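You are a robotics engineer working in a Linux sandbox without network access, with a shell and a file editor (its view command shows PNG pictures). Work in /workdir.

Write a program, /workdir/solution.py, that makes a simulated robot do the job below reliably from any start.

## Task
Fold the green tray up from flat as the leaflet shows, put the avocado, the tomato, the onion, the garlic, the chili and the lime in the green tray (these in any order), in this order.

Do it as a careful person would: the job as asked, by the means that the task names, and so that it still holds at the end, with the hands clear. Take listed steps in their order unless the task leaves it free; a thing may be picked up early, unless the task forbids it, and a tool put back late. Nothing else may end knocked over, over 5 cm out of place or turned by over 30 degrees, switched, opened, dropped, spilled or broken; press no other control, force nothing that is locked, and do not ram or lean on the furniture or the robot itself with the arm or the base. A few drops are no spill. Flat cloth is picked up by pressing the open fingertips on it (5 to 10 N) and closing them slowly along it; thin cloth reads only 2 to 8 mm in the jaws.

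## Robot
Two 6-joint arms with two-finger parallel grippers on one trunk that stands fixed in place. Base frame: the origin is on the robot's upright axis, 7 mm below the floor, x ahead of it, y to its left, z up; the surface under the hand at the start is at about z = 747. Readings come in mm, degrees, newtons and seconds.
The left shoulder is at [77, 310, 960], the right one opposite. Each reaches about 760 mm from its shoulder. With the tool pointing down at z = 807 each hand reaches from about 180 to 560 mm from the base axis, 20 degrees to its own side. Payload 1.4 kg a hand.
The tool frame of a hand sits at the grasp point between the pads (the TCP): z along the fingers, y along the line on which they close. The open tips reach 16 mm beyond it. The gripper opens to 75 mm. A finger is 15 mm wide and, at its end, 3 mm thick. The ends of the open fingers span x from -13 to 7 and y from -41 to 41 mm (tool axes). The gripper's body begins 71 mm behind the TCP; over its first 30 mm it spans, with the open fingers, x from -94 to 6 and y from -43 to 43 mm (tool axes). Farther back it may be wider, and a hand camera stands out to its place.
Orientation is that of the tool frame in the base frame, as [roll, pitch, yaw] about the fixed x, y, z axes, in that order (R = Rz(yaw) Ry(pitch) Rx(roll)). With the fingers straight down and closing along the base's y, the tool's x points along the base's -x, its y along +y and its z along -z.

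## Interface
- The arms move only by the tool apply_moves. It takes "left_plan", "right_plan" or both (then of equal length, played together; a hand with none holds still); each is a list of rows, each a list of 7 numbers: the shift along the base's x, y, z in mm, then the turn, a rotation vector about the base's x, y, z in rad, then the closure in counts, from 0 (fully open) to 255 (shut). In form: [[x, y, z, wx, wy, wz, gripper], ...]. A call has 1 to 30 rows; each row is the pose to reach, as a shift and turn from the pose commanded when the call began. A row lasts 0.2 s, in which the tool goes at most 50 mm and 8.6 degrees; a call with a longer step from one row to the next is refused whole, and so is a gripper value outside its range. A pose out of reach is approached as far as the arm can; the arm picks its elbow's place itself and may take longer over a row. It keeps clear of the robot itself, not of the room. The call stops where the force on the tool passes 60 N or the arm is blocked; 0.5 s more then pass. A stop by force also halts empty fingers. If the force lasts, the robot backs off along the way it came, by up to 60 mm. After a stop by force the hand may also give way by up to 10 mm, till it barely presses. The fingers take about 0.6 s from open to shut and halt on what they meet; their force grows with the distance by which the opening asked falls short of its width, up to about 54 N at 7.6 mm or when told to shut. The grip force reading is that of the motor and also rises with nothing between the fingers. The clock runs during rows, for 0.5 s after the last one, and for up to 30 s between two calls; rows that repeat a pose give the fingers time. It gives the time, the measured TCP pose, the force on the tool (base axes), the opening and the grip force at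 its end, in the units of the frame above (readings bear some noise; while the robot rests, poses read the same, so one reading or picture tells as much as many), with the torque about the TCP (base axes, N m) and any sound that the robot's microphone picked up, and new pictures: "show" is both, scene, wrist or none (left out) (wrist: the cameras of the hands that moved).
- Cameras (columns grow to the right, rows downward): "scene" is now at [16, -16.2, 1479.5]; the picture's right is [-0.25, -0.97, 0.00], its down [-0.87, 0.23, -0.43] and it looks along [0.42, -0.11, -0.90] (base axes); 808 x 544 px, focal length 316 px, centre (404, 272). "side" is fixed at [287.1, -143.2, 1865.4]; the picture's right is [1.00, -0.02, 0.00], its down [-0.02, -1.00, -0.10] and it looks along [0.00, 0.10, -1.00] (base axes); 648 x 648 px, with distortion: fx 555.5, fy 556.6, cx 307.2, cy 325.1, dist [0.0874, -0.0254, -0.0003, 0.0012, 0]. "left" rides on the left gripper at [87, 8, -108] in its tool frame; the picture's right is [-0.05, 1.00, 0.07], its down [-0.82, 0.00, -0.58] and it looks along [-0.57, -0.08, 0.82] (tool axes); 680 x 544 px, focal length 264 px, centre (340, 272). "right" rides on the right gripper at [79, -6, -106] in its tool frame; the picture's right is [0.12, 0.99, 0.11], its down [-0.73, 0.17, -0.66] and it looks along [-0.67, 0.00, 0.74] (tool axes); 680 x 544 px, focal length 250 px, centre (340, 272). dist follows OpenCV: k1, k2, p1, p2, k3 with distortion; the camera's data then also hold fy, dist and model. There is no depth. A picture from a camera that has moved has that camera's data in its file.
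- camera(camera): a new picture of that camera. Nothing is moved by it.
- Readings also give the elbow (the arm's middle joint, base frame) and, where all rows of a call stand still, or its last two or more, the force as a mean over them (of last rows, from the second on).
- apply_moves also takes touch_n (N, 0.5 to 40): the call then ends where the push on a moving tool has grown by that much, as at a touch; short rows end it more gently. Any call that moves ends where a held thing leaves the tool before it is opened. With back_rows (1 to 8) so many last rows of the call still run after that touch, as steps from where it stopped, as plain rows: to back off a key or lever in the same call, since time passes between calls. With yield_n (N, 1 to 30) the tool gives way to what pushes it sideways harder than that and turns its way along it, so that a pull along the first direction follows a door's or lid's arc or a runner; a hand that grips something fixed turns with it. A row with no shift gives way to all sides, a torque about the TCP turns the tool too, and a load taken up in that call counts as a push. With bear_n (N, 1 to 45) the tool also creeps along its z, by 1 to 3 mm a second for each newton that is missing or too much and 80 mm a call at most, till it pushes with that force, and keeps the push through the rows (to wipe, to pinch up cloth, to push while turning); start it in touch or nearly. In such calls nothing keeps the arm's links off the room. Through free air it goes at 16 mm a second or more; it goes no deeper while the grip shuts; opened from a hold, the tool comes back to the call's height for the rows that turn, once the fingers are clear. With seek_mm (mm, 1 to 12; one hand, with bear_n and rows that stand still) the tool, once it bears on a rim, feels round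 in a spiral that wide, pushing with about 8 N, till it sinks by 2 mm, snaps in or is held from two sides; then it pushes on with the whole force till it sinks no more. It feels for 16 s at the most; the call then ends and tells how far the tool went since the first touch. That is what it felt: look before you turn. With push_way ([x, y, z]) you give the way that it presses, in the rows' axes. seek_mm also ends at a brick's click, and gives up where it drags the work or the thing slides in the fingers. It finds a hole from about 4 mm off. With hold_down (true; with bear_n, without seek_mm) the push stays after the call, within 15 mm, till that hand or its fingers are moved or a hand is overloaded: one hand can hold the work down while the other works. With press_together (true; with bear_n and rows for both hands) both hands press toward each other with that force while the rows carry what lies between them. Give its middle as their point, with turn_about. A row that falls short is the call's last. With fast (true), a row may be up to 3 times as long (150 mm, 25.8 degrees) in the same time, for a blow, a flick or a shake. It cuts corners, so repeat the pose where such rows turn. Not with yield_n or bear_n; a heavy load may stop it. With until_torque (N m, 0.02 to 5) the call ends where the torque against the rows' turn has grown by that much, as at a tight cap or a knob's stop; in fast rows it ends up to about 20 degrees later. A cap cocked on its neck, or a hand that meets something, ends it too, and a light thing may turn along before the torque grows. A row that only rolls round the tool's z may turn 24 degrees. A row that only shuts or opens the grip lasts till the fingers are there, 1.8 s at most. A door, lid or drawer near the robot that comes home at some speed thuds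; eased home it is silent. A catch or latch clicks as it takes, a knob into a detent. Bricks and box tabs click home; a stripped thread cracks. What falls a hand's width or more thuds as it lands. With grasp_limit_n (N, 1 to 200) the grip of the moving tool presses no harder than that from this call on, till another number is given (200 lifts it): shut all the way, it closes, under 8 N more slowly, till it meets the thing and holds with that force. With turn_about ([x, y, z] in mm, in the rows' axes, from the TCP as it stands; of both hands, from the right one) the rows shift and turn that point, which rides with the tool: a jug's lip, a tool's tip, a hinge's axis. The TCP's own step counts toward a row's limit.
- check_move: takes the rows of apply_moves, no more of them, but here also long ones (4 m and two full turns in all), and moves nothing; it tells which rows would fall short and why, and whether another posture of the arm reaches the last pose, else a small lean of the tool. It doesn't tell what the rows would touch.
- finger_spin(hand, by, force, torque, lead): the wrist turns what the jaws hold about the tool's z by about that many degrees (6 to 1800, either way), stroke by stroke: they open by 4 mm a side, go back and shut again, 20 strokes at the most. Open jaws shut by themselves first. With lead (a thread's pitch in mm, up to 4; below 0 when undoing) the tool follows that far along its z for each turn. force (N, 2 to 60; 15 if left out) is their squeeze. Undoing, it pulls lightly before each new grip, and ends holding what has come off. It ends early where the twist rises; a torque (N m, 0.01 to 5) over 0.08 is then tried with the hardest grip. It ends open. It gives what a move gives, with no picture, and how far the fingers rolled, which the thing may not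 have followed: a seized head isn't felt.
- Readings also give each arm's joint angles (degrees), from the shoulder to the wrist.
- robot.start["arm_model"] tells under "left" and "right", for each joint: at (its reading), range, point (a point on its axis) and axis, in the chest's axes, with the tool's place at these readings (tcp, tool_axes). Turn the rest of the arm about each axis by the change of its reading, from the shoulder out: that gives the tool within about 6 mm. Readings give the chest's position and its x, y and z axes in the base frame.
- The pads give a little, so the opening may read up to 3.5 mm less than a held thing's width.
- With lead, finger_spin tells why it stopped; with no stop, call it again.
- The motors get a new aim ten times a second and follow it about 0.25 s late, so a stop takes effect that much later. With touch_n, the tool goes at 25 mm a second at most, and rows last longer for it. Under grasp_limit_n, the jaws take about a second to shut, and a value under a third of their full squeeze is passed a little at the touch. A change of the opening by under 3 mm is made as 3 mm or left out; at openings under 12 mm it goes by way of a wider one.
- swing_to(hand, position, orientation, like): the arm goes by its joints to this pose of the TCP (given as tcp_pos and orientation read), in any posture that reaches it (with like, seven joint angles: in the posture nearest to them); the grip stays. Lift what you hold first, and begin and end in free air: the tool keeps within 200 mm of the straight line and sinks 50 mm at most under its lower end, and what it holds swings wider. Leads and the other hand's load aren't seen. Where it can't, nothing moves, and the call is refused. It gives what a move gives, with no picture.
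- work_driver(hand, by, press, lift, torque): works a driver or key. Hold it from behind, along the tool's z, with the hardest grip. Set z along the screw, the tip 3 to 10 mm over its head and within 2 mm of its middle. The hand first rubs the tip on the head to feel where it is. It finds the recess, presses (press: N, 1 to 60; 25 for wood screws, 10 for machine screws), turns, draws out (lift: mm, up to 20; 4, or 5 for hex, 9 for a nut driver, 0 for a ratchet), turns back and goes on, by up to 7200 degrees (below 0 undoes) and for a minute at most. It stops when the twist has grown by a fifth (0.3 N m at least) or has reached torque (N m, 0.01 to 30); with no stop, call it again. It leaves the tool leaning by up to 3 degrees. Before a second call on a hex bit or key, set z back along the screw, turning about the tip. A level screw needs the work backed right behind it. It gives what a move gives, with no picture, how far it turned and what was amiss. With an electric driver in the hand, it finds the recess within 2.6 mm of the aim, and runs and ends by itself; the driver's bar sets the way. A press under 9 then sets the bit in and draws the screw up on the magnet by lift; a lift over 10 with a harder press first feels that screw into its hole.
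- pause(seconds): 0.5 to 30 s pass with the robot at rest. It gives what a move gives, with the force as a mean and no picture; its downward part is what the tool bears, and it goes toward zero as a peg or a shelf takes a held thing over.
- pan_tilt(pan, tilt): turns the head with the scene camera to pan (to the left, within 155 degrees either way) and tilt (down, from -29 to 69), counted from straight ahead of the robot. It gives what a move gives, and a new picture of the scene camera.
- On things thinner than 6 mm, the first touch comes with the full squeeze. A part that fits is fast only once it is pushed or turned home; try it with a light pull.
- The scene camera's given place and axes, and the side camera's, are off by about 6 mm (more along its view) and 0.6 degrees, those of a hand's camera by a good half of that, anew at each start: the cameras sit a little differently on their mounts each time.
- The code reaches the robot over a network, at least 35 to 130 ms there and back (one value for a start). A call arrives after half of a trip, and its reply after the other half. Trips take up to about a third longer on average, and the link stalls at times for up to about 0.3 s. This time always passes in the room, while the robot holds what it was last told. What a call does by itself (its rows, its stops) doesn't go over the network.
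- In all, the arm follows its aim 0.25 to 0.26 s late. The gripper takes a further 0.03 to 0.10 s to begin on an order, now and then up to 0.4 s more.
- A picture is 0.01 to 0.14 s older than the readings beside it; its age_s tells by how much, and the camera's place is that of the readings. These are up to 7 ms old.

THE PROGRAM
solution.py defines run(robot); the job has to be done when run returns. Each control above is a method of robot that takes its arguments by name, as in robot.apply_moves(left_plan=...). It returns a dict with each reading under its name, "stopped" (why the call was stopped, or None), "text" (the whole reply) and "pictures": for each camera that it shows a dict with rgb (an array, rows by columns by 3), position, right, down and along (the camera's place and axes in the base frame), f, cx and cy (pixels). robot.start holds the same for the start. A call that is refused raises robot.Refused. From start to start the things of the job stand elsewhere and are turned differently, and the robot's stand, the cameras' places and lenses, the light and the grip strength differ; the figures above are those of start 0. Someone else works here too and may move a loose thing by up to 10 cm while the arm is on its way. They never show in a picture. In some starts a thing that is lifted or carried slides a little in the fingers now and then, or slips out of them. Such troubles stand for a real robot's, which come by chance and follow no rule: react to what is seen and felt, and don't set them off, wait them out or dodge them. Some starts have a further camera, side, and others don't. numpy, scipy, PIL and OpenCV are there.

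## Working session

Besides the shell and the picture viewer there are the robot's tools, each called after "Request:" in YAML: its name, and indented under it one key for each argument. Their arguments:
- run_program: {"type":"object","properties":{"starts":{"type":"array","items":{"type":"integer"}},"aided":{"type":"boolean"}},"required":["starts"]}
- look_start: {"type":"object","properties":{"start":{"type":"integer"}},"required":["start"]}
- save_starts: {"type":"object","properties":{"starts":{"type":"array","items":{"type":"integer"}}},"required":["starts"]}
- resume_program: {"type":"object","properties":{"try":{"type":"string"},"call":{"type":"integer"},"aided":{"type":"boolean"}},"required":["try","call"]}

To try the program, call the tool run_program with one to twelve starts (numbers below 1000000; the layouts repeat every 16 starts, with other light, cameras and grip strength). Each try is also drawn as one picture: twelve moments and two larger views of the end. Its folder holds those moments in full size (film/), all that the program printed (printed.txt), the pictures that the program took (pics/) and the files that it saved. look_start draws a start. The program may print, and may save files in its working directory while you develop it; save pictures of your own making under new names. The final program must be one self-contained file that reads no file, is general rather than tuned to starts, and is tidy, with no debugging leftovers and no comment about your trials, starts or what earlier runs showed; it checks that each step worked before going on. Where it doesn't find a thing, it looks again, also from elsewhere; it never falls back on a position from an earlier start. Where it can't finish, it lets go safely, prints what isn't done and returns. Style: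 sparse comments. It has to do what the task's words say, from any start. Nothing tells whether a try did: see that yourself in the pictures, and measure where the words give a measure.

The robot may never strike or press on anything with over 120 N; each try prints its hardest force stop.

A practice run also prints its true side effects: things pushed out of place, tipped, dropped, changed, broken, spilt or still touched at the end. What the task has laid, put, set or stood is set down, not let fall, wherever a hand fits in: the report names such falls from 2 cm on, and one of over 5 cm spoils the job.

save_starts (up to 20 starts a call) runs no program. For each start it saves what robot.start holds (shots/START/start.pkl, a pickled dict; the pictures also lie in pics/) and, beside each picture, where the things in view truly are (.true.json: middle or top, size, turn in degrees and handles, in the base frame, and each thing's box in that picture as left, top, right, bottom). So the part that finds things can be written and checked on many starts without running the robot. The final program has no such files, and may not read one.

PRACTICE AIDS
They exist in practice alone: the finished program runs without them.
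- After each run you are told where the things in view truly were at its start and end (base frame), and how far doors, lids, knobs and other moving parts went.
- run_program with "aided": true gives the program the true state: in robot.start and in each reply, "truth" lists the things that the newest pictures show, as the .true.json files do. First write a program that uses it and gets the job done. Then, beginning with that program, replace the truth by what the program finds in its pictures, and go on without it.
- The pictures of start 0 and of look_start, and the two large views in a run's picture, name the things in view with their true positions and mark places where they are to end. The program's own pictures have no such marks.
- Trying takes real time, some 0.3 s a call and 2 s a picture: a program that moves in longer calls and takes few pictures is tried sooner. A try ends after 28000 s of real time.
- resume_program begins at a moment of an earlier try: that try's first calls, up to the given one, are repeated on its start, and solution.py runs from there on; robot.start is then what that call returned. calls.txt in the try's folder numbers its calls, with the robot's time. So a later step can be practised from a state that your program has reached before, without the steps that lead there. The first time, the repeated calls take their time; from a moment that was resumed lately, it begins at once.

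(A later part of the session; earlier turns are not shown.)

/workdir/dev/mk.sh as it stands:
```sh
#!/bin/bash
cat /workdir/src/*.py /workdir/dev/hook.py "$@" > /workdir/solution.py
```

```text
Stopped: row 1 steps farther than a row can; nothing moved.
Not done: folding the tray, packing the garlic, packing the avocado, packing the tomato, packing the onion, packing the lime, packing the chili.

start 103: the program ran to its end; ended at 886 s after 492 calls; force stops 0; side effects: none; picture: runs/099_start103/film.png
truly, at the start (base frame, mm): green tray middle [497.0, -57.0, 742.0], turned -93.0 degrees; avocado middle [633.0, 425.0, 768.0], turned -23.0 degrees; green tray inside top [501.0, -58.0, 743.0], turned -93.0 degrees; tomato middle [533.0, -403.0, 761.0], turned -107.0 degrees; onion middle [358.0, -442.0, 767.0], turned -68.0 degrees; garlic middle [367.0, -357.0, 762.0], turned -166.0 degrees; chili middle [453.0, 284.0, 751.0], turned 117.0 degrees; lime middle [572.0, 285.0, 763.0], turned 24.0 degrees; green tray right front ear middle [376.0, -220.0, 742.0], turned to 0.0 degrees (shut 90.0, open 0.0); green tray front wall middle [384.0, -51.0, 742.0], turned to 0.0 degrees (shut 90.0, open 0.0); green tray right outer wall middle [488.0, -217.0, 742.0], turned to 0.0 degrees (shut 90.0, open 0.0); green tray right wall top middle [486.0, -247.0, 742.0], turned to 0.0 degrees (shut 90.0, open 0.0); green tray right inner wall middle [484.0, -276.0, 742.0], turned to 0.0 degrees (shut 90.0, open 0.0); green tray right back ear middle [599.0, -233.0, 742.0], turned to 0.0 degrees (shut 90.0, open 0.0); green tray back wall middle [610.0, -64.0, 742.0], turned to 0.0 degrees (shut 90.0, open 0.0); green tray left front ear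 middle [395.0, 118.0, 742.0], turned to 0.0 degrees (shut 90.0, open 0.0)
truly, at the end (base frame, mm): green tray middle [379.0, -51.0, 742.0], turned -94.0 degrees; avocado middle [349.0, 14.0, 771.0], turned -88.0 degrees; green tray inside top [383.0, -51.0, 743.0], turned -94.0 degrees; tomato middle [412.0, -120.0, 764.0], turned -78.0 degrees; onion middle [346.0, -135.0, 770.0], turned 51.0 degrees; garlic middle [353.0, -65.0, 765.0], turned -101.0 degrees; chili middle [409.0, 18.0, 754.0], turned 55.0 degrees; lime middle [406.0, -57.0, 766.0], turned -134.0 degrees; green tray right wall top middle [370.0, -181.0, 795.0], turned to 89.9 degrees (shut 90.0, open 0.0); green tray right front ear middle [323.0, -177.0, 767.0], turned to 89.7 degrees (shut 90.0, open 0.0); green tray right outer wall middle [370.0, -184.0, 768.0], turned to 89.5 degrees (shut 90.0, open 0.0); green tray right inner wall middle [370.0, -177.0, 769.0], turned to 89.3 degrees (shut 90.0, open 0.0); green tray right back ear middle [418.0, -184.0, 767.0], turned to 89.7 degrees (shut 90.0, open 0.0); green tray left wall top middle [389.0, 79.0, 795.0], turned to 89.1 degrees (shut 90.0, open 0.0); green tray left front ear middle [341.0, 82.0, 767.0], turned to 89.7 degrees (shut 90.0, open 0.0); green tray left outer wall middle [389.0, 82.0, 768.0], turned to 89.5 degrees (shut 90.0, open 0.0)
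truly, parts that move: green tray right front ear turns from 90 (shut) to 0 (open) degrees: 0 at the start, -18.4 to 155.6 on the way, 89.7 at the end; green tray front wall turns from 90 (shut) to 0 (open) degrees: 0 at the start, -0.2 to 142.8 on the way, 89.4 at the end; green tray right outer wall turns from 90 (shut) to 0 (open) degrees: 0 at the start, 0 to 90.2 on the way, 89.5 at the end; green tray right wall top turns from 90 (shut) to 0 (open) degrees: 0 at the start, 0 to 98.4 on the way, 89.9 at the end; green tray right inner wall turns from 90 (shut) to 0 (open) degrees: 0 at the start, 0 to 108.6 on the way, 89.3 at the end; green tray right back ear turns from 90 (shut) to 0 (open) degrees: 0 at the start, -27.9 to 157.2 on the way, 89.7 at the end; green tray back wall turns from 90 (shut) to 0 (open) degrees: 0 at the start, 0 to 146.6 on the way, 89.4 at the end; green tray left front ear turns from 90 (shut) to 0 (open) degrees: 0 at the start, -18.4 to 154.2 on the way, 89.7 at the end
The tray is folded and packed.

start 104: the program ran to its end; ended at 869 s after 492 calls; force stops 0; side effects: none; picture: runs/099_start104/film.png
truly, at the start (base frame, mm): green tray middle [345.0, 58.0, 749.0], turned -78.0 degrees; avocado middle [688.0, 188.0, 776.0], turned 128.0 degrees; green tray inside top [349.0, 59.0, 751.0], turned -78.0 degrees; tomato middle [532.0, -367.0, 770.0], turned -120.0 degrees; onion middle [513.0, -198.0, 773.0], turned 95.0 degrees; garlic middle [257.0, -401.0, 769.0], turned 173.0 degrees; chili middle [561.0, 274.0, 759.0], turned -8.0 degrees; lime middle [413.0, 361.0, 769.0], turned 1.0 degrees; green tray left inner wall middle [301.0, 273.0, 749.0], turned to 0.0 degrees (shut 90.0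, open 0.0); green tray left wall top middle [307.0, 244.0, 749.0], turned to 0.0 degrees (shut 90.0, open 0.0); green tray left outer wall middle [313.0, 215.0, 749.0], turned to 0.0 degrees (shut 90.0, open 0.0); green tray left front ear middle [201.0, 202.0, 749.0], turned to 0.0 degrees (shut 90.0, open 0.0); green tray left back ear middle [420.0, 247.0, 749.0], turned to 0.0 degrees (shut 90.0, open 0.0); green tray right inner wall middle [389.0, -156.0, 749.0], turned to 0.0 degrees (shut 90.0, open 0.0); green tray right front ear middle [269.0, -130.0, 749.0], turned to 0.0 degrees (shut 90.0, open 0.0); green tray right wall top middle [383.0, -128.0, 749.0], turned to 0.0 degrees (shut 90.0, open 0.0)
truly, at the end (base frame, mm): green tray middle [376.0, 50.0, 749.0], turned -87.0 degrees; avocado middle [336.0, 62.0, 779.0], turned -152.0 degrees; green tray inside top [380.0, 50.0, 751.0], turned -87.0 degrees; tomato middle [347.0, -38.0, 773.0], turned 0.0 degrees; onion middle [422.0, -23.0, 776.0], turned 84.0 degrees; garlic middle [421.0, 47.0, 772.0], turned -160.0 degrees; chili middle [328.0, 136.0, 762.0], turned -27.0 degrees; lime middle [407.0, 132.0, 772.0], turned -128.0 degrees; green tray left wall top middle [369.0, 180.0, 802.0], turned to 89.4 degrees (shut 90.0, open 0.0); green tray left front ear middle [322.0, 177.0, 775.0], turned to 89.7 degrees (shut 90.0, open 0.0); green tray left outer wall middle [369.0, 183.0, 776.0], turned to 89.5 degrees (shut 90.0, open 0.0); green tray left inner wall middle [370.0, 176.0, 776.0], turned to 89.8 degrees (shut 90.0, open 0.0); green tray left back ear middle [417.0, 182.0, 775.0], turned to 89.7 degrees (shut 90.0, open 0.0); green tray right wall top middle [382.0, -80.0, 802.0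], turned to 89.9 degrees (shut 90.0, open 0.0); green tray right front ear middle [334.0, -82.0, 775.0], turned to 89.7 degrees (shut 90.0, open 0.0); green tray right outer wall middle [382.0, -84.0, 776.0], turned to 89.5 degrees (shut 90.0, open 0.0)
truly, parts that move: green tray left inner wall turns from 90 (shut) to 0 (open) degrees: 0 at the start, 0 to 111.3 on the way, 89.8 at the end; green tray left wall top turns from 90 (shut) to 0 (open) degrees: 0 at the start, 0 to 98.5 on the way, 89.4 at the end; green tray left outer wall turns from 90 (shut) to 0 (open) degrees: 0 at the start, 0 to 91.6 on the way, 89.5 at the end; green tray left front ear turns from 90 (shut) to 0 (open) degrees: 0 at the start, -13.1 to 153.4 on the way, 89.7 at the end; green tray left back ear turns from 90 (shut) to 0 (open) degrees: 0 at the start, -27.9 to 157.3 on the way, 89.7 at the end; green tray right inner wall turns from 90 (shut) to 0 (open) degrees: 0 at the start, 0 to 109.6 on the way, 89.4 at the end; green tray right front ear turns from 90 (shut) to 0 (open) degrees: 0 at the start, -13.1 to 153.6 on the way, 89.7 at the end; green tray right wall top turns from 90 (shut) to 0 (open) degrees: 0 at the start, 0 to 99 on the way, 89.9 at the end
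The tray is folded and packed.

start 105: the program ran to its end; ended at 927 s after 512 calls; force stops 0; side effects: none; picture: runs/099_start105/film.png
truly, at the start (base frame, mm): green tray middle [453.0, -19.0, 737.0], turned 67.0 degrees; avocado middle [601.0, 372.0, 764.0], turned 5.0 degrees; green tray inside top [449.0, -17.0, 739.0], turned 67.0 degrees; tomato middle [575.0, -273.0, 756.0], turned -47.0 degrees; onion middle [377.0, -303.0, 761.0], turned -3.0 degrees; garlic middle [545.0, -384.0, 757.0], turned -143.0 degrees; chili middle [432.0, 322.0, 746.0], turned 115.0 degrees; lime middle [529.0, 518.0, 758.0], turned -32.0 degrees; green tray left back ear middle [285.0, -132.0, 737.0], turned to 0.0 degrees (shut 90.0, open 0.0); green tray left outer wall middle [391.0, -166.0, 737.0], turned to 0.0 degrees (shut 90.0, open 0.0); green tray left wall top middle [380.0, -194.0, 737.0], turned to 0.0 degrees (shut 90.0, open 0.0); green tray left inner wall middle [369.0, -221.0, 737.0], turned to 0.0 degrees (shut 90.0, open 0.0); green tray back wall middle [348.0, 25.0, 737.0], turned to 0.0 degrees (shut 90.0, open 0.0); green tray left front ear middle [491.0, -218.0, 737.0], turned to 0.0 degrees (shut 90.0, open 0.0); green tray front wall middle [557.0, -62.0, 737.0], turned to 0.0 degrees (shut 90.0, open 0.0); green tray right back ear middle [414.0, 180.0, 737.0], turned to 0.0 degrees (shut 90.0, open 0.0)
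truly, at the end (base frame, mm): green tray middle [388.0, 22.0, 737.0], turned 88.0 degrees; avocado middle [357.0, 102.0, 766.0], turned 6.0 degrees; green tray inside top [384.0, 23.0, 739.0], turned 88.0 degrees; tomato middle [424.0, 9.0, 759.0], turned -4.0 degrees; onion middle [352.0, -72.0, 764.0], turned 84.0 degrees; garlic middle [432.0, -66.0, 760.0], turned -24.0 degrees; chili middle [431.0, 95.0, 749.0], turned 87.0 degrees; lime middle [344.0, 28.0, 761.0], turned -28.0 degrees; green tray right wall top middle [392.0, 153.0, 790.0], turned to 90.8 degrees (shut 90.0, open 0.0); green tray right back ear middle [345.0, 154.0, 763.0], turned to 89.7 degrees (shut 90.0, open 0.0); green tray right outer wall middle [392.0, 156.0, 764.0], turned to 89.5 degrees (shut 90.0, open 0.0); green tray right inner wall middle [392.0, 149.0, 764.0], turned to 88.5 degrees (shut 90.0, open 0.0); green tray right front ear middle [440.0, 151.0, 763.0], turned to 89.7 degrees (shut 90.0, open 0.0); green tray left wall top middle [383.0, -108.0, 790.0], turned to 94.8 degrees (shut 90.0, open 0.0); green tray left back ear middle [336.0, -106.0, 763.0], turned to 89.7 degrees (shut 90.0, open 0.0); green tray left outer wall middle [383.0, -111.0, 764.0], turned to 89.5 degrees (shut 90.0, open 0.0)
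truly, parts that move: green tray left back ear turns from 90 (shut) to 0 (open) degrees: 0 at the start, -1 to 153.8 on the way, 89.7 at the end; green tray left outer wall turns from 90 (shut) to 0 (open) degrees: 0 at the start, 0 to 90.5 on the way, 89.5 at the end; green tray left wall top turns from 90 (shut) to 0 (open) degrees: 0 at the start, 0 to 99.8 on the way, 94.8 at the end; green tray left inner wall turns from 90 (shut) to 0 (open) degrees: 0 at the start, 0 to 109.1 on the way, 84.4 at the end; green tray back wall turns from 90 (shut) to 0 (open) degrees: 0 at the start, -0.7 to 140.4 on the way, 89.4 at the end; green tray left front ear turns from 90 (shut) to 0 (open) degrees: 0 at the start, -11.1 to 157.8 on the way, 89.7 at the end; green tray front wall turns from 90 (shut) to 0 (open) degrees: 0 at the start, 0 to 145.3 on the way, 89.4 at the end; green tray right back ear turns from 90 (shut) to 0 (open) degrees: 0 at the start, -11.9 to 154.2 on the way, 89.7 at the end
The tray is folded and packed.

start 106: the program ran to its end; ended at 933 s after 495 calls; force stops 0; side effects: none; picture: runs/099_start106/film.png
truly, at the start (base frame, mm): green tray middle [402.0, 30.0, 750.0], turned 86.0 degrees; avocado middle [606.0, 376.0, 776.0], turned -167.0 degrees; green tray inside top [398.0, 30.0, 751.0], turned 86.0 degrees; tomato middle [584.0, -265.0, 771.0], turned -143.0 degrees; onion middle [479.0, -236.0, 776.0], turned -64.0 degrees; garlic middle [785.0, -288.0, 770.0], turned -114.0 degrees; chili middle [340.0, 423.0, 759.0], turned 67.0 degrees; lime middle [604.0, 471.0, 769.0], turned 18.0 degrees; green tray left inner wall middle [387.0, -189.0, 750.0], turned to 0.0 degrees (shut 90.0,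 open 0.0); green tray left wall top middle [389.0, -160.0, 750.0], turned to 0.0 degrees (shut 90.0, open 0.0); green tray left back ear middle [279.0, -132.0, 750.0], turned to 0.0 degrees (shut 90.0, open 0.0); green tray right back ear middle [302.0, 206.0, 750.0], turned to 0.0 degrees (shut 90.0, open 0.0); green tray right inner wall middle [417.0, 248.0, 750.0], turned to 0.0 degrees (shut 90.0, open 0.0); green tray left outer wall middle [391.0, -130.0, 750.0], turned to 0.0 degrees (shut 90.0, open 0.0); green tray right wall top middle [415.0, 219.0, 750.0], turned to 0.0 degrees (shut 90.0, open 0.0); green tray right outer wall middle [413.0, 189.0, 750.0], turned to 0.0 degrees (shut 90.0, open 0.0)
truly, at the end (base frame, mm): green tray middle [378.0, 53.0, 750.0], turned 92.0 degrees; avocado middle [415.0, 132.0, 779.0], turned 64.0 degrees; green tray inside top [374.0, 53.0, 751.0], turned 92.0 degrees; tomato middle [420.0, -11.0, 774.0], turned -135.0 degrees; onion middle [342.0, -13.0, 779.0], turned -81.0 degrees; garlic middle [426.0, 41.0, 773.0], turned -15.0 degrees; chili middle [337.0, 132.0, 762.0], turned -55.0 degrees; lime middle [324.0, 80.0, 773.0], turned 21.0 degrees; green tray right wall top middle [374.0, 183.0, 803.0], turned to 90.8 degrees (shut 90.0, open 0.0); green tray right back ear middle [327.0, 182.0, 776.0], turned to 89.7 degrees (shut 90.0, open 0.0); green tray right outer wall middle [374.0, 186.0, 777.0], turned to 89.5 degrees (shut 90.0, open 0.0); green tray right inner wall middle [374.0, 179.0, 777.0], turned to 88.5 degrees (shut 90.0, open 0.0); green tray right front ear middle [422.0, 184.0, 776.0], turned to 89.7 degrees (shut 90.0, open 0.0); green tray left wall top middle [382.0, -77.0, 803.0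], turned to 89.6 degrees (shut 90.0, open 0.0); green tray left back ear middle [334.0, -79.0, 776.0], turned to 89.7 degrees (shut 90.0, open 0.0); green tray left outer wall middle [382.0, -81.0, 777.0], turned to 89.5 degrees (shut 90.0, open 0.0)
truly, parts that move: green tray left inner wall turns from 90 (shut) to 0 (open) degrees: 0 at the start, 0 to 109.8 on the way, 89.6 at the end; green tray left wall top turns from 90 (shut) to 0 (open) degrees: 0 at the start, 0 to 98.3 on the way, 89.6 at the end; green tray left back ear turns from 90 (shut) to 0 (open) degrees: 0 at the start, -23.6 to 153.2 on the way, 89.7 at the end; green tray right back ear turns from 90 (shut) to 0 (open) degrees: 0 at the start, -23.6 to 154.5 on the way, 89.7 at the end; green tray right inner wall turns from 90 (shut) to 0 (open) degrees: 0 at the start, 0 to 110.4 on the way, 88.5 at the end; green tray left outer wall turns from 90 (shut) to 0 (open) degrees: 0 at the start, 0 to 90.2 on the way, 89.5 at the end; green tray right wall top turns from 90 (shut) to 0 (open) degrees: 0 at the start, 0 to 96.9 on the way, 90.8 at the end; green tray right outer wall turns from 90 (shut) to 0 (open) degrees: 0 at the start, 0 to 92.6 on the way, 89.5 at the end
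Looking again: the garlic slipped out of the fingers.
The tray is folded and packed.

start 107: the program ran to its end; ended at 1061 s after 616 calls; force stops 0; side effects: none; picture: runs/099_start107/film.png
truly, at the start (base frame, mm): green tray middle [491.0, -193.0, 741.0], turned -112.0 degrees; avocado middle [617.0, 340.0, 766.0], turned -32.0 degrees; green tray inside top [495.0, -195.0, 743.0], turned -112.0 degrees; tomato middle [658.0, -465.0, 759.0], turned -143.0 degrees; onion middle [430.0, -574.0, 765.0], turned -21.0 degrees; garlic middle [320.0, -458.0, 761.0], turned -77.0 degrees; chili middle [595.0, 117.0, 750.0], turned -97.0 degrees; lime middle [513.0, 175.0, 763.0], turned -7.0 degrees; green tray right front ear middle [323.0, -307.0, 741.0], turned to 0.0 degrees (shut 90.0, open 0.0); green tray right outer wall middle [430.0, -341.0, 741.0], turned to 0.0 degrees (shut 90.0, open 0.0); green tray right wall top middle [419.0, -369.0, 741.0], turned to 0.0 degrees (shut 90.0, open 0.0); green tray right inner wall middle [407.0, -396.0, 741.0], turned to 0.0 degrees (shut 90.0, open 0.0); green tray front wall middle [386.0, -150.0, 741.0], turned to 0.0 degrees (shut 90.0, open 0.0); green tray right back ear middle [530.0, -392.0, 741.0], turned to 0.0 degrees (shut 90.0, open 0.0); green tray back wall middle [595.0, -236.0, 741.0], turned to 0.0 degrees (shut 90.0, open 0.0); green tray left front ear middle [452.0, 6.0, 741.0], turned to 0.0 degrees (shut 90.0, open 0.0)
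truly, at the end (base frame, mm): green tray middle [401.0, -114.0, 741.0], turned -81.0 degrees; avocado middle [363.0, -40.0, 769.0], turned -46.0 degrees; green tray inside top [405.0, -113.0, 743.0], turned -81.0 degrees; tomato middle [349.0, -146.0, 762.0], turned -81.0 degrees; onion middle [390.0, -206.0, 768.0], turned 111.0 degrees; garlic middle [449.0, -175.0, 764.0], turned -41.0 degrees; chili middle [356.0, -92.0, 753.0], turned -172.0 degrees; lime middle [424.0, -30.0, 766.0], turned -113.0 degrees; green tray right front ear middle [374.0, -250.0, 767.0], turned to 89.7 degrees (shut 90.0, open 0.0); green tray right wall top middle [421.0, -243.0, 794.0], turned to 91.4 degrees (shut 90.0, open 0.0); green tray right outer wall middle [422.0, -246.0, 768.0], turned to 89.5 degrees (shut 90.0, open 0.0); green tray right inner wall middle [421.0, -239.0, 768.0], turned to 87.9 degrees (shut 90.0, open 0.0); green tray right back ear middle [468.0, -235.0, 767.0], turned to 89.7 degrees (shut 90.0, open 0.0); green tray front wall middle [316.0, -127.0, 768.0], turned to 89.4 degrees (shut 90.0, open 0.0)
truly, parts that move: green tray right front ear turns from 90 (shut) to 0 (open) degrees: 0 at the start, -13.2 to 156.2 on the way, 89.7 at the end; green tray right outer wall turns from 90 (shut) to 0 (open) degrees: 0 at the start, 0 to 90.5 on the way, 89.5 at the end; green tray right wall top turns from 90 (shut) to 0 (open) degrees: 0 at the start, 0 to 100.1 on the way, 91.4 at the end; green tray right inner wall turns from 90 (shut) to 0 (open) degrees: 0 at the start, 0 to 107.9 on the way, 87.9 at the end; green tray front wall turns from 90 (shut) to 0 (open) degrees: 0 at the start, 0 to 141 on the way, 89.4 at the end; green tray right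 back ear turns from 90 (shut) to 0 (open) degrees: 0 at the start, -21.8 to 157.7 on the way, 89.7 at the end; green tray back wall turns from 90 (shut) to 0 (open) degrees: 0 at the start, 0 to 144 on the way, 89.4 at the end; green tray left front ear turns from 90 (shut) to 0 (open) degrees: 0 at the start, -13.2 to 151.2 on the way, 89.7 at the end
Looking again: the chili has moved.
The tray is folded and packed.

start 108: the program ran to its end; ended at 1147 s after 619 calls; force stops 0; side effects: chili was let fall 2 cm into its place; picture: runs/099_start108/film.png
truly, at the start (base frame, mm): green tray middle [407.0, -23.0, 739.0], turned -117.0 degrees; avocado middle [616.0, 276.0, 762.0], turned 5.0 degrees; green tray inside top [410.0, -25.0, 740.0], turned -117.0 degrees; tomato middle [511.0, -301.0, 759.0], turned -95.0 degrees; onion middle [229.0, -385.0, 764.0], turned -151.0 degrees; garlic middle [401.0, -374.0, 759.0], turned -16.0 degrees; chili middle [698.0, 406.0, 747.0], turned -62.0 degrees; lime middle [447.0, 395.0, 759.0], turned -55.0 degrees; green tray right outer wall middle [334.0, -166.0, 739.0], turned to 0.0 degrees (shut 90.0, open 0.0); green tray right wall top middle [320.0, -192.0, 739.0], turned to 0.0 degrees (shut 90.0, open 0.0); green tray right inner wall middle [307.0, -218.0, 739.0], turned to 0.0 degrees (shut 90.0, open 0.0); green tray right front ear middle [230.0, -123.0, 739.0], turned to 0.0 degrees (shut 90.0, open 0.0); green tray right back ear middle [429.0, -225.0, 739.0], turned to 0.0 degrees (shut 90.0, open 0.0); green tray front wall middle [306.0, 28.0, 739.0], turned to 0.0 degrees (shut 90.0, open 0.0); green tray back wall middle [507.0, -75.0, 739.0], turned to 0.0 degrees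 (shut 90.0, open 0.0); green tray left front ear middle [384.0, 178.0, 739.0], turned to 0.0 degrees (shut 90.0, open 0.0)
truly, at the end (base frame, mm): green tray middle [368.0, -33.0, 739.0], turned -90.0 degrees; avocado middle [338.0, 48.0, 765.0], turned -66.0 degrees; green tray inside top [372.0, -33.0, 740.0], turned -90.0 degrees; tomato middle [335.0, -116.0, 762.0], turned 16.0 degrees; onion middle [332.0, -28.0, 767.0], turned -113.0 degrees; garlic middle [407.0, -100.0, 762.0], turned -3.0 degrees; chili middle [435.0, -7.0, 750.0], turned -114.0 degrees; lime middle [404.0, 46.0, 762.0], turned -106.0 degrees; green tray right wall top middle [368.0, -163.0, 792.0], turned to 94.1 degrees (shut 90.0, open 0.0); green tray right front ear middle [321.0, -163.0, 764.0], turned to 89.7 degrees (shut 90.0, open 0.0); green tray right outer wall middle [368.0, -167.0, 765.0], turned to 89.5 degrees (shut 90.0, open 0.0); green tray right inner wall middle [368.0, -159.0, 765.0], turned to 85.2 degrees (shut 90.0, open 0.0); green tray right back ear middle [416.0, -163.0, 764.0], turned to 89.7 degrees (shut 90.0, open 0.0); green tray left wall top middle [368.0, 97.0, 792.0], turned to 91.3 degrees (shut 90.0, open 0.0); green tray left front ear middle [320.0, 97.0, 764.0], turned to 89.7 degrees (shut 90.0, open 0.0); green tray left outer wall middle [368.0, 100.0, 765.0], turned to 89.5 degrees (shut 90.0, open 0.0)
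truly, parts that move: green tray right outer wall turns from 90 (shut) to 0 (open) degrees: 0 at the start, 0 to 90 on the way, 89.5 at the end; green tray right wall top turns from 90 (shut) to 0 (open) degrees: 0 at the start, 0 to 98.7 on the way, 94.1 at the end; green tray right inner wall turns from 90 (shut) to 0 (open) degrees: 0 at the start, 0 to 110.9 on the way, 85.2 at the end; green tray right front ear turns from 90 (shut) to 0 (open) degrees: 0 at the start, -10.3 to 153.5 on the way, 89.7 at the end; green tray right back ear turns from 90 (shut) to 0 (open) degrees: 0 at the start, -21.8 to 157.4 on the way, 89.7 at the end; green tray front wall turns from 90 (shut) to 0 (open) degrees: 0 at the start, 0 to 139.6 on the way, 89.4 at the end; green tray back wall turns from 90 (shut) to 0 (open) degrees: 0 at the start, 0 to 144 on the way, 89.4 at the end; green tray left front ear turns from 90 (shut) to 0 (open) degrees: 0 at the start, -1 to 153 on the way, 89.7 at the end
Looking again: the jaws missed the chili.
Looking again: the jaws missed the chili.
Looking again: the jaws missed the chili.
Looking again: the jaws missed the chili.
Beginning a step anew: the rest was not found or could not be taken.
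Looking again: the jaws missed the chili.
The tray is folded and packed.

start 109: the program ran to its end; ended at 1025 s after 569 calls; force stops 1, the hardest at 60 N; side effects: none; picture: runs/099_start109/film.png
truly, at the start (base frame, mm): green tray middle [356.0, -64.0, 733.0], turned -75.0 degrees; avocado middle [565.0, 387.0, 757.0], turned -79.0 degrees; green tray inside top [360.0, -63.0, 735.0], turned -75.0 degrees; tomato middle [612.0, -229.0, 752.0], turned -96.0 degrees; onion middle [676.0, -391.0, 757.0], turned -106.0 degrees; garlic middle [535.0, -364.0, 753.0], turned -22.0 degrees; chili middle [292.0, 532.0, 741.0], turned 180.0 degrees; lime middle [435.0, 381.0, 755.0], turned -15.0 degrees; green tray left inner wall middle [299.0, 148.0, 733.0], turned to 0.0 degrees (shut 90.0, open 0.0); green tray left wall top middle [307.0, 119.0, 733.0], turned to 0.0 degrees (shut 90.0, open 0.0); green tray left outer wall middle [314.0, 90.0, 733.0], turned to 0.0 degrees (shut 90.0, open 0.0); green tray left front ear middle [204.0, 70.0, 733.0], turned to 0.0 degrees (shut 90.0, open 0.0); green tray left back ear middle [420.0, 128.0, 733.0], turned to 0.0 degrees (shut 90.0, open 0.0); green tray right inner wall middle [413.0, -276.0, 733.0], turned to 0.0 degrees (shut 90.0, open 0.0); green tray right front ear middle [292.0, -257.0, 733.0], turned to 0.0 degrees (shut 90.0, open 0.0); green tray right wall top middle [405.0, -248.0, 733.0], turned to 0.0 degrees (shut 90.0, open 0.0)
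truly, at the end (base frame, mm): green tray middle [366.0, -87.0, 733.0], turned -88.0 degrees; avocado middle [389.0, -15.0, 760.0], turned -178.0 degrees; green tray inside top [370.0, -87.0, 735.0], turned -88.0 degrees; tomato middle [394.0, -157.0, 755.0], turned -80.0 degrees; onion middle [385.0, -81.0, 760.0], turned -90.0 degrees; garlic middle [336.0, -177.0, 756.0], turned 137.0 degrees; chili middle [319.0, -6.0, 744.0], turned 87.0 degrees; lime middle [327.0, -75.0, 758.0], turned 26.0 degrees; green tray right wall top middle [370.0, -217.0, 786.0], turned to 91.6 degrees (shut 90.0, open 0.0); green tray right front ear middle [322.0, -219.0, 759.0], turned to 89.7 degrees (shut 90.0, open 0.0); green tray right outer wall middle [370.0, -220.0, 760.0], turned to 89.5 degrees (shut 90.0, open 0.0); green tray right inner wall middle [370.0, -213.0, 760.0], turned to 87.7 degrees (shut 90.0, open 0.0); green tray right back ear middle [417.0, -215.0, 759.0], turned to 89.7 degrees (shut 90.0, open 0.0); green tray front wall middle [279.0, -90.0, 760.0], turned to 89.3 degrees (shut 90.0, open 0.0)
truly, parts that move: green tray left inner wall turns from 90 (shut) to 0 (open) degrees: 0 at the start, -12.1 to 110.1 on the way, 89.6 at the end; green tray left wall top turns from 90 (shut) to 0 (open) degrees: 0 at the start, 0 to 98.7 on the way, 89.6 at the end; green tray left outer wall turns from 90 (shut) to 0 (open) degrees: 0 at the start, 0 to 99.8 on the way, 89.5 at the end; green tray left front ear turns from 90 (shut) to 0 (open) degrees: 0 at the start, -14.2 to 152.3 on the way, 89.7 at the end; green tray left back ear turns from 90 (shut) to 0 (open) degrees: 0 at the start, -12.9 to 157 on the way, 89.7 at the end; green tray right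 inner wall turns from 90 (shut) to 0 (open) degrees: 0 at the start, 0 to 110.4 on the way, 87.7 at the end; green tray right front ear turns from 90 (shut) to 0 (open) degrees: 0 at the start, -14.2 to 155.2 on the way, 89.7 at the end; green tray right wall top turns from 90 (shut) to 0 (open) degrees: 0 at the start, 0 to 98.5 on the way, 91.6 at the end
Beginning a step anew: stopped in row 11 (right hand): the force on the tool passed its limit at 60 N (the readings are from after the stop); the commanded pose is now the measured one.
The tray is folded and packed.

start 110: the program ran to its end; ended at 1069 s after 625 calls; force stops 0; side effects: none; picture: runs/099_start110/film.png
truly, at the start (base frame, mm): green tray middle [386.0, 158.0, 740.0], turned -77.0 degrees; avocado middle [454.0, 430.0, 767.0], turned -67.0 degrees; green tray inside top [390.0, 159.0, 742.0], turned -77.0 degrees; tomato middle [542.0, -159.0, 759.0], turned -47.0 degrees; onion middle [663.0, -125.0, 767.0], turned -133.0 degrees; garlic middle [289.0, -248.0, 760.0], turned -166.0 degrees; chili middle [280.0, 477.0, 749.0], turned 175.0 degrees; lime middle [375.0, 521.0, 761.0], turned 5.0 degrees; green tray left outer wall middle [349.0, 314.0, 740.0], turned to 0.0 degrees (shut 90.0, open 0.0); green tray left wall top middle [342.0, 343.0, 740.0], turned to 0.0 degrees (shut 90.0, open 0.0); green tray left inner wall middle [335.0, 371.0, 740.0], turned to 0.0 degrees (shut 90.0, open 0.0); green tray left front ear middle [238.0, 297.0, 740.0], turned to 0.0 degrees (shut 90.0, open 0.0); green tray left back ear middle [456.0, 349.0, 740.0], turned to 0.0 degrees (shut 90.0, open 0.0); green tray front wall middle [276.0, 132.0, 740.0],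 turned to 0.0 degrees (shut 90.0, open 0.0); green tray back wall middle [496.0, 184.0, 740.0], turned to 0.0 degrees (shut 90.0, open 0.0); leaflet middle [658.0, 164.0, 871.0], turned -73.0 degrees
truly, at the end (base frame, mm): green tray middle [380.0, 91.0, 740.0], turned -86.0 degrees; avocado middle [399.0, 162.0, 770.0], turned -172.0 degrees; green tray inside top [384.0, 91.0, 742.0], turned -86.0 degrees; tomato middle [339.0, 18.0, 762.0], turned -39.0 degrees; onion middle [411.0, 68.0, 770.0], turned -53.0 degrees; garlic middle [417.0, 4.0, 763.0], turned -81.0 degrees; chili middle [280.0, 477.0, 749.0], turned 175.0 degrees; lime middle [332.0, 131.0, 764.0], turned -6.0 degrees; green tray left wall top middle [370.0, 221.0, 793.0], turned to 89.6 degrees (shut 90.0, open 0.0); green tray left outer wall middle [370.0, 224.0, 767.0], turned to 89.5 degrees (shut 90.0, open 0.0); green tray left front ear middle [323.0, 217.0, 766.0], turned to 89.7 degrees (shut 90.0, open 0.0); green tray left inner wall middle [371.0, 217.0, 767.0], turned to 89.6 degrees (shut 90.0, open 0.0); green tray left back ear middle [418.0, 224.0, 766.0], turned to 89.7 degrees (shut 90.0, open 0.0); green tray front wall middle [293.0, 84.0, 767.0], turned to 89.4 degrees (shut 90.0, open 0.0)
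truly, parts that move: green tray left outer wall turns from 90 (shut) to 0 (open) degrees: 0 at the start, 0 to 91.8 on the way, 89.5 at the end; green tray left wall top turns from 90 (shut) to 0 (open) degrees: 0 at the start, 0 to 99.5 on the way, 89.6 at the end; green tray left inner wall turns from 90 (shut) to 0 (open) degrees: 0 at the start, 0 to 109.2 on the way, 89.6 at the end; green tray left front ear turns from 90 (shut) to 0 (open) degrees: 0 at the start, -11.2 to 153.1 on the way, 89.7 at the end; green tray left back ear turns from 90 (shut) to 0 (open) degrees: 0 at the start, -18 to 156.4 on the way, 89.7 at the end; green tray front wall turns from 90 (shut) to 0 (open) degrees: 0 at the start, 0 to 140 on the way, 89.4 at the end; green tray back wall turns from 90 (shut) to 0 (open) degrees: 0 at the start, 0 to 142.6 on the way, 89.4 at the end; green tray right front ear turns from 90 (shut) to 0 (open) degrees: 0 at the start, -11.2 to 153.3 on the way, 89.7 at the end
Looking again: the chili has moved.
Looking again: the chili has moved.
Looking again: the chili has moved.
Looking again: the chili has moved.
Beginning a step anew: the rest was not found or could not be taken.
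Looking again: the chili has moved.
Looking again: the chili has moved.
Looking again: the chili has moved.
Looking again: the chili has moved.
Beginning a step anew: the rest was not found or could not be taken.
Looking again: the chili has moved.
Looking again: the chili has moved.
Looking again: the chili has moved.
Looking again: the chili has moved.
Stopped: the rest was not found or could not be taken.
Not done: packing the chili.

start 111: the program ran to its end; ended at 883 s after 487 calls; force stops 0; side effects: none; picture: runs/099_start111/film.png
truly, at the start (base frame, mm): green tray middle [415.0, 62.0, 745.0], turned -89.0 degrees; avocado middle [569.0, 374.0, 771.0], turned -21.0 degrees; green tray inside top [419.0, 62.0, 747.0], turned -89.0 degrees; tomato middle [578.0, -247.0, 766.0], turned -123.0 degrees; onion middle [697.0, -250.0, 773.0], turned 178.0 degrees; garlic middle [437.0, -262.0, 765.0], turned 50.0 degrees; chili middle [428.0, 408.0, 754.0], turned 21.0 degrees; lime middle [435.0, 533.0, 767.0], turned 8.0 degrees; green tray left front ear middle [301.0, 230.0, 745.0], turned to 0.0 degrees (shut 90.0, open 0.0); green tray right inner wall middle [418.0, -157.0, 745.0], turned to 0.0 degrees (shut 90.0, open 0.0); green tray left inner wall middle [412.0, 282.0, 745.0], turned to 0.0 degrees (shut 90.0, open 0.0); green tray right front ear middle [306.0, -108.0, 745.0], turned to 0.0 degrees (shut 90.0, open 0.0); green tray left wall top middle [413.0, 252.0, 745.0], turned to 0.0 degrees (shut 90.0, open 0.0); green tray right wall top middle [418.0, -128.0, 745.0], turned to 0.0 degrees (shut 90.0, open 0.0); green tray left outer wall middle [413.0, 222.0, 745.0], turned to 0.0 degrees (shut 90.0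, open 0.0); green tray right outer wall middle [417.0, -98.0, 745.0], turned to 0.0 degrees (shut 90.0, open 0.0)
truly, at the end (base frame, mm): green tray middle [374.0, 78.0, 745.0], turned -86.0 degrees; avocado middle [333.0, 143.0, 774.0], turned 4.0 degrees; green tray inside top [378.0, 79.0, 747.0], turned -86.0 degrees; tomato middle [348.0, -11.0, 769.0], turned -46.0 degrees; onion middle [407.0, 51.0, 775.0], turned -57.0 degrees; garlic middle [414.0, -6.0, 768.0], turned 135.0 degrees; chili middle [407.0, 154.0, 757.0], turned -78.0 degrees; lime middle [335.0, 75.0, 770.0], turned -36.0 degrees; green tray left wall top middle [365.0, 208.0, 798.0], turned to 93.7 degrees (shut 90.0, open 0.0); green tray left front ear middle [317.0, 204.0, 771.0], turned to 89.7 degrees (shut 90.0, open 0.0); green tray left outer wall middle [365.0, 211.0, 772.0], turned to 89.5 degrees (shut 90.0, open 0.0); green tray left inner wall middle [365.0, 204.0, 772.0], turned to 85.5 degrees (shut 90.0, open 0.0); green tray left back ear middle [412.0, 211.0, 771.0], turned to 89.7 degrees (shut 90.0, open 0.0); green tray front wall middle [288.0, 72.0, 772.0], turned to 89.3 degrees (shut 90.0, open 0.0)
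truly, parts that move: green tray left front ear turns from 90 (shut) to 0 (open) degrees: 0 at the start, -14.4 to 154.2 on the way, 89.7 at the end; green tray right inner wall turns from 90 (shut) to 0 (open) degrees: 0 at the start, 0 to 109.5 on the way, 88.5 at the end; green tray left inner wall turns from 90 (shut) to 0 (open) degrees: 0 at the start, 0 to 109.3 on the way, 85.5 at the end; green tray right front ear turns from 90 (shut) to 0 (open) degrees: 0 at the start, -14.4 to 152.5 on the way, 89.7 at the end; green tray left wall top turns from 90 (shut) to 0 (open) degrees: 0 at the start, 0 to 99 on the way, 93.7 at the end; green tray right wall top turns from 90 (shut) to 0 (open) degrees: 0 at the start, 0 to 98.3 on the way, 90.7 at the end; green tray left outer wall turns from 90 (shut) to 0 (open) degrees: 0 at the start, 0 to 93.9 on the way, 89.5 at the end; green tray right outer wall turns from 90 (shut) to 0 (open) degrees: 0 at the start, 0 to 90.3 on the way, 89.5 at the end
The tray is folded and packed.
```

```bash
cd /workdir && ls runs/099_start101 && ls runs/099_start101/pics | tail -5 && cat runs/099_start101/pics/$(ls runs/099_start101/pics | grep json | tail -1) | head -c 600; dev/mk.sh
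```

```text
calls.txt
film
film.png
pics
printed.txt
solution.py
243_left.png
250_right.json
250_right.png
257_left.json
257_left.png
{"position": [371.7, 331.2, 951.1], "right": [0.9843, -0.0931, 0.1504], "down": [-0.1769, -0.5267, 0.8314], "along": [0.0018, -0.845, -0.5348], "f": 243.7, "cx": 340.0, "cy": 272.0, "age_s": 0.026}
```

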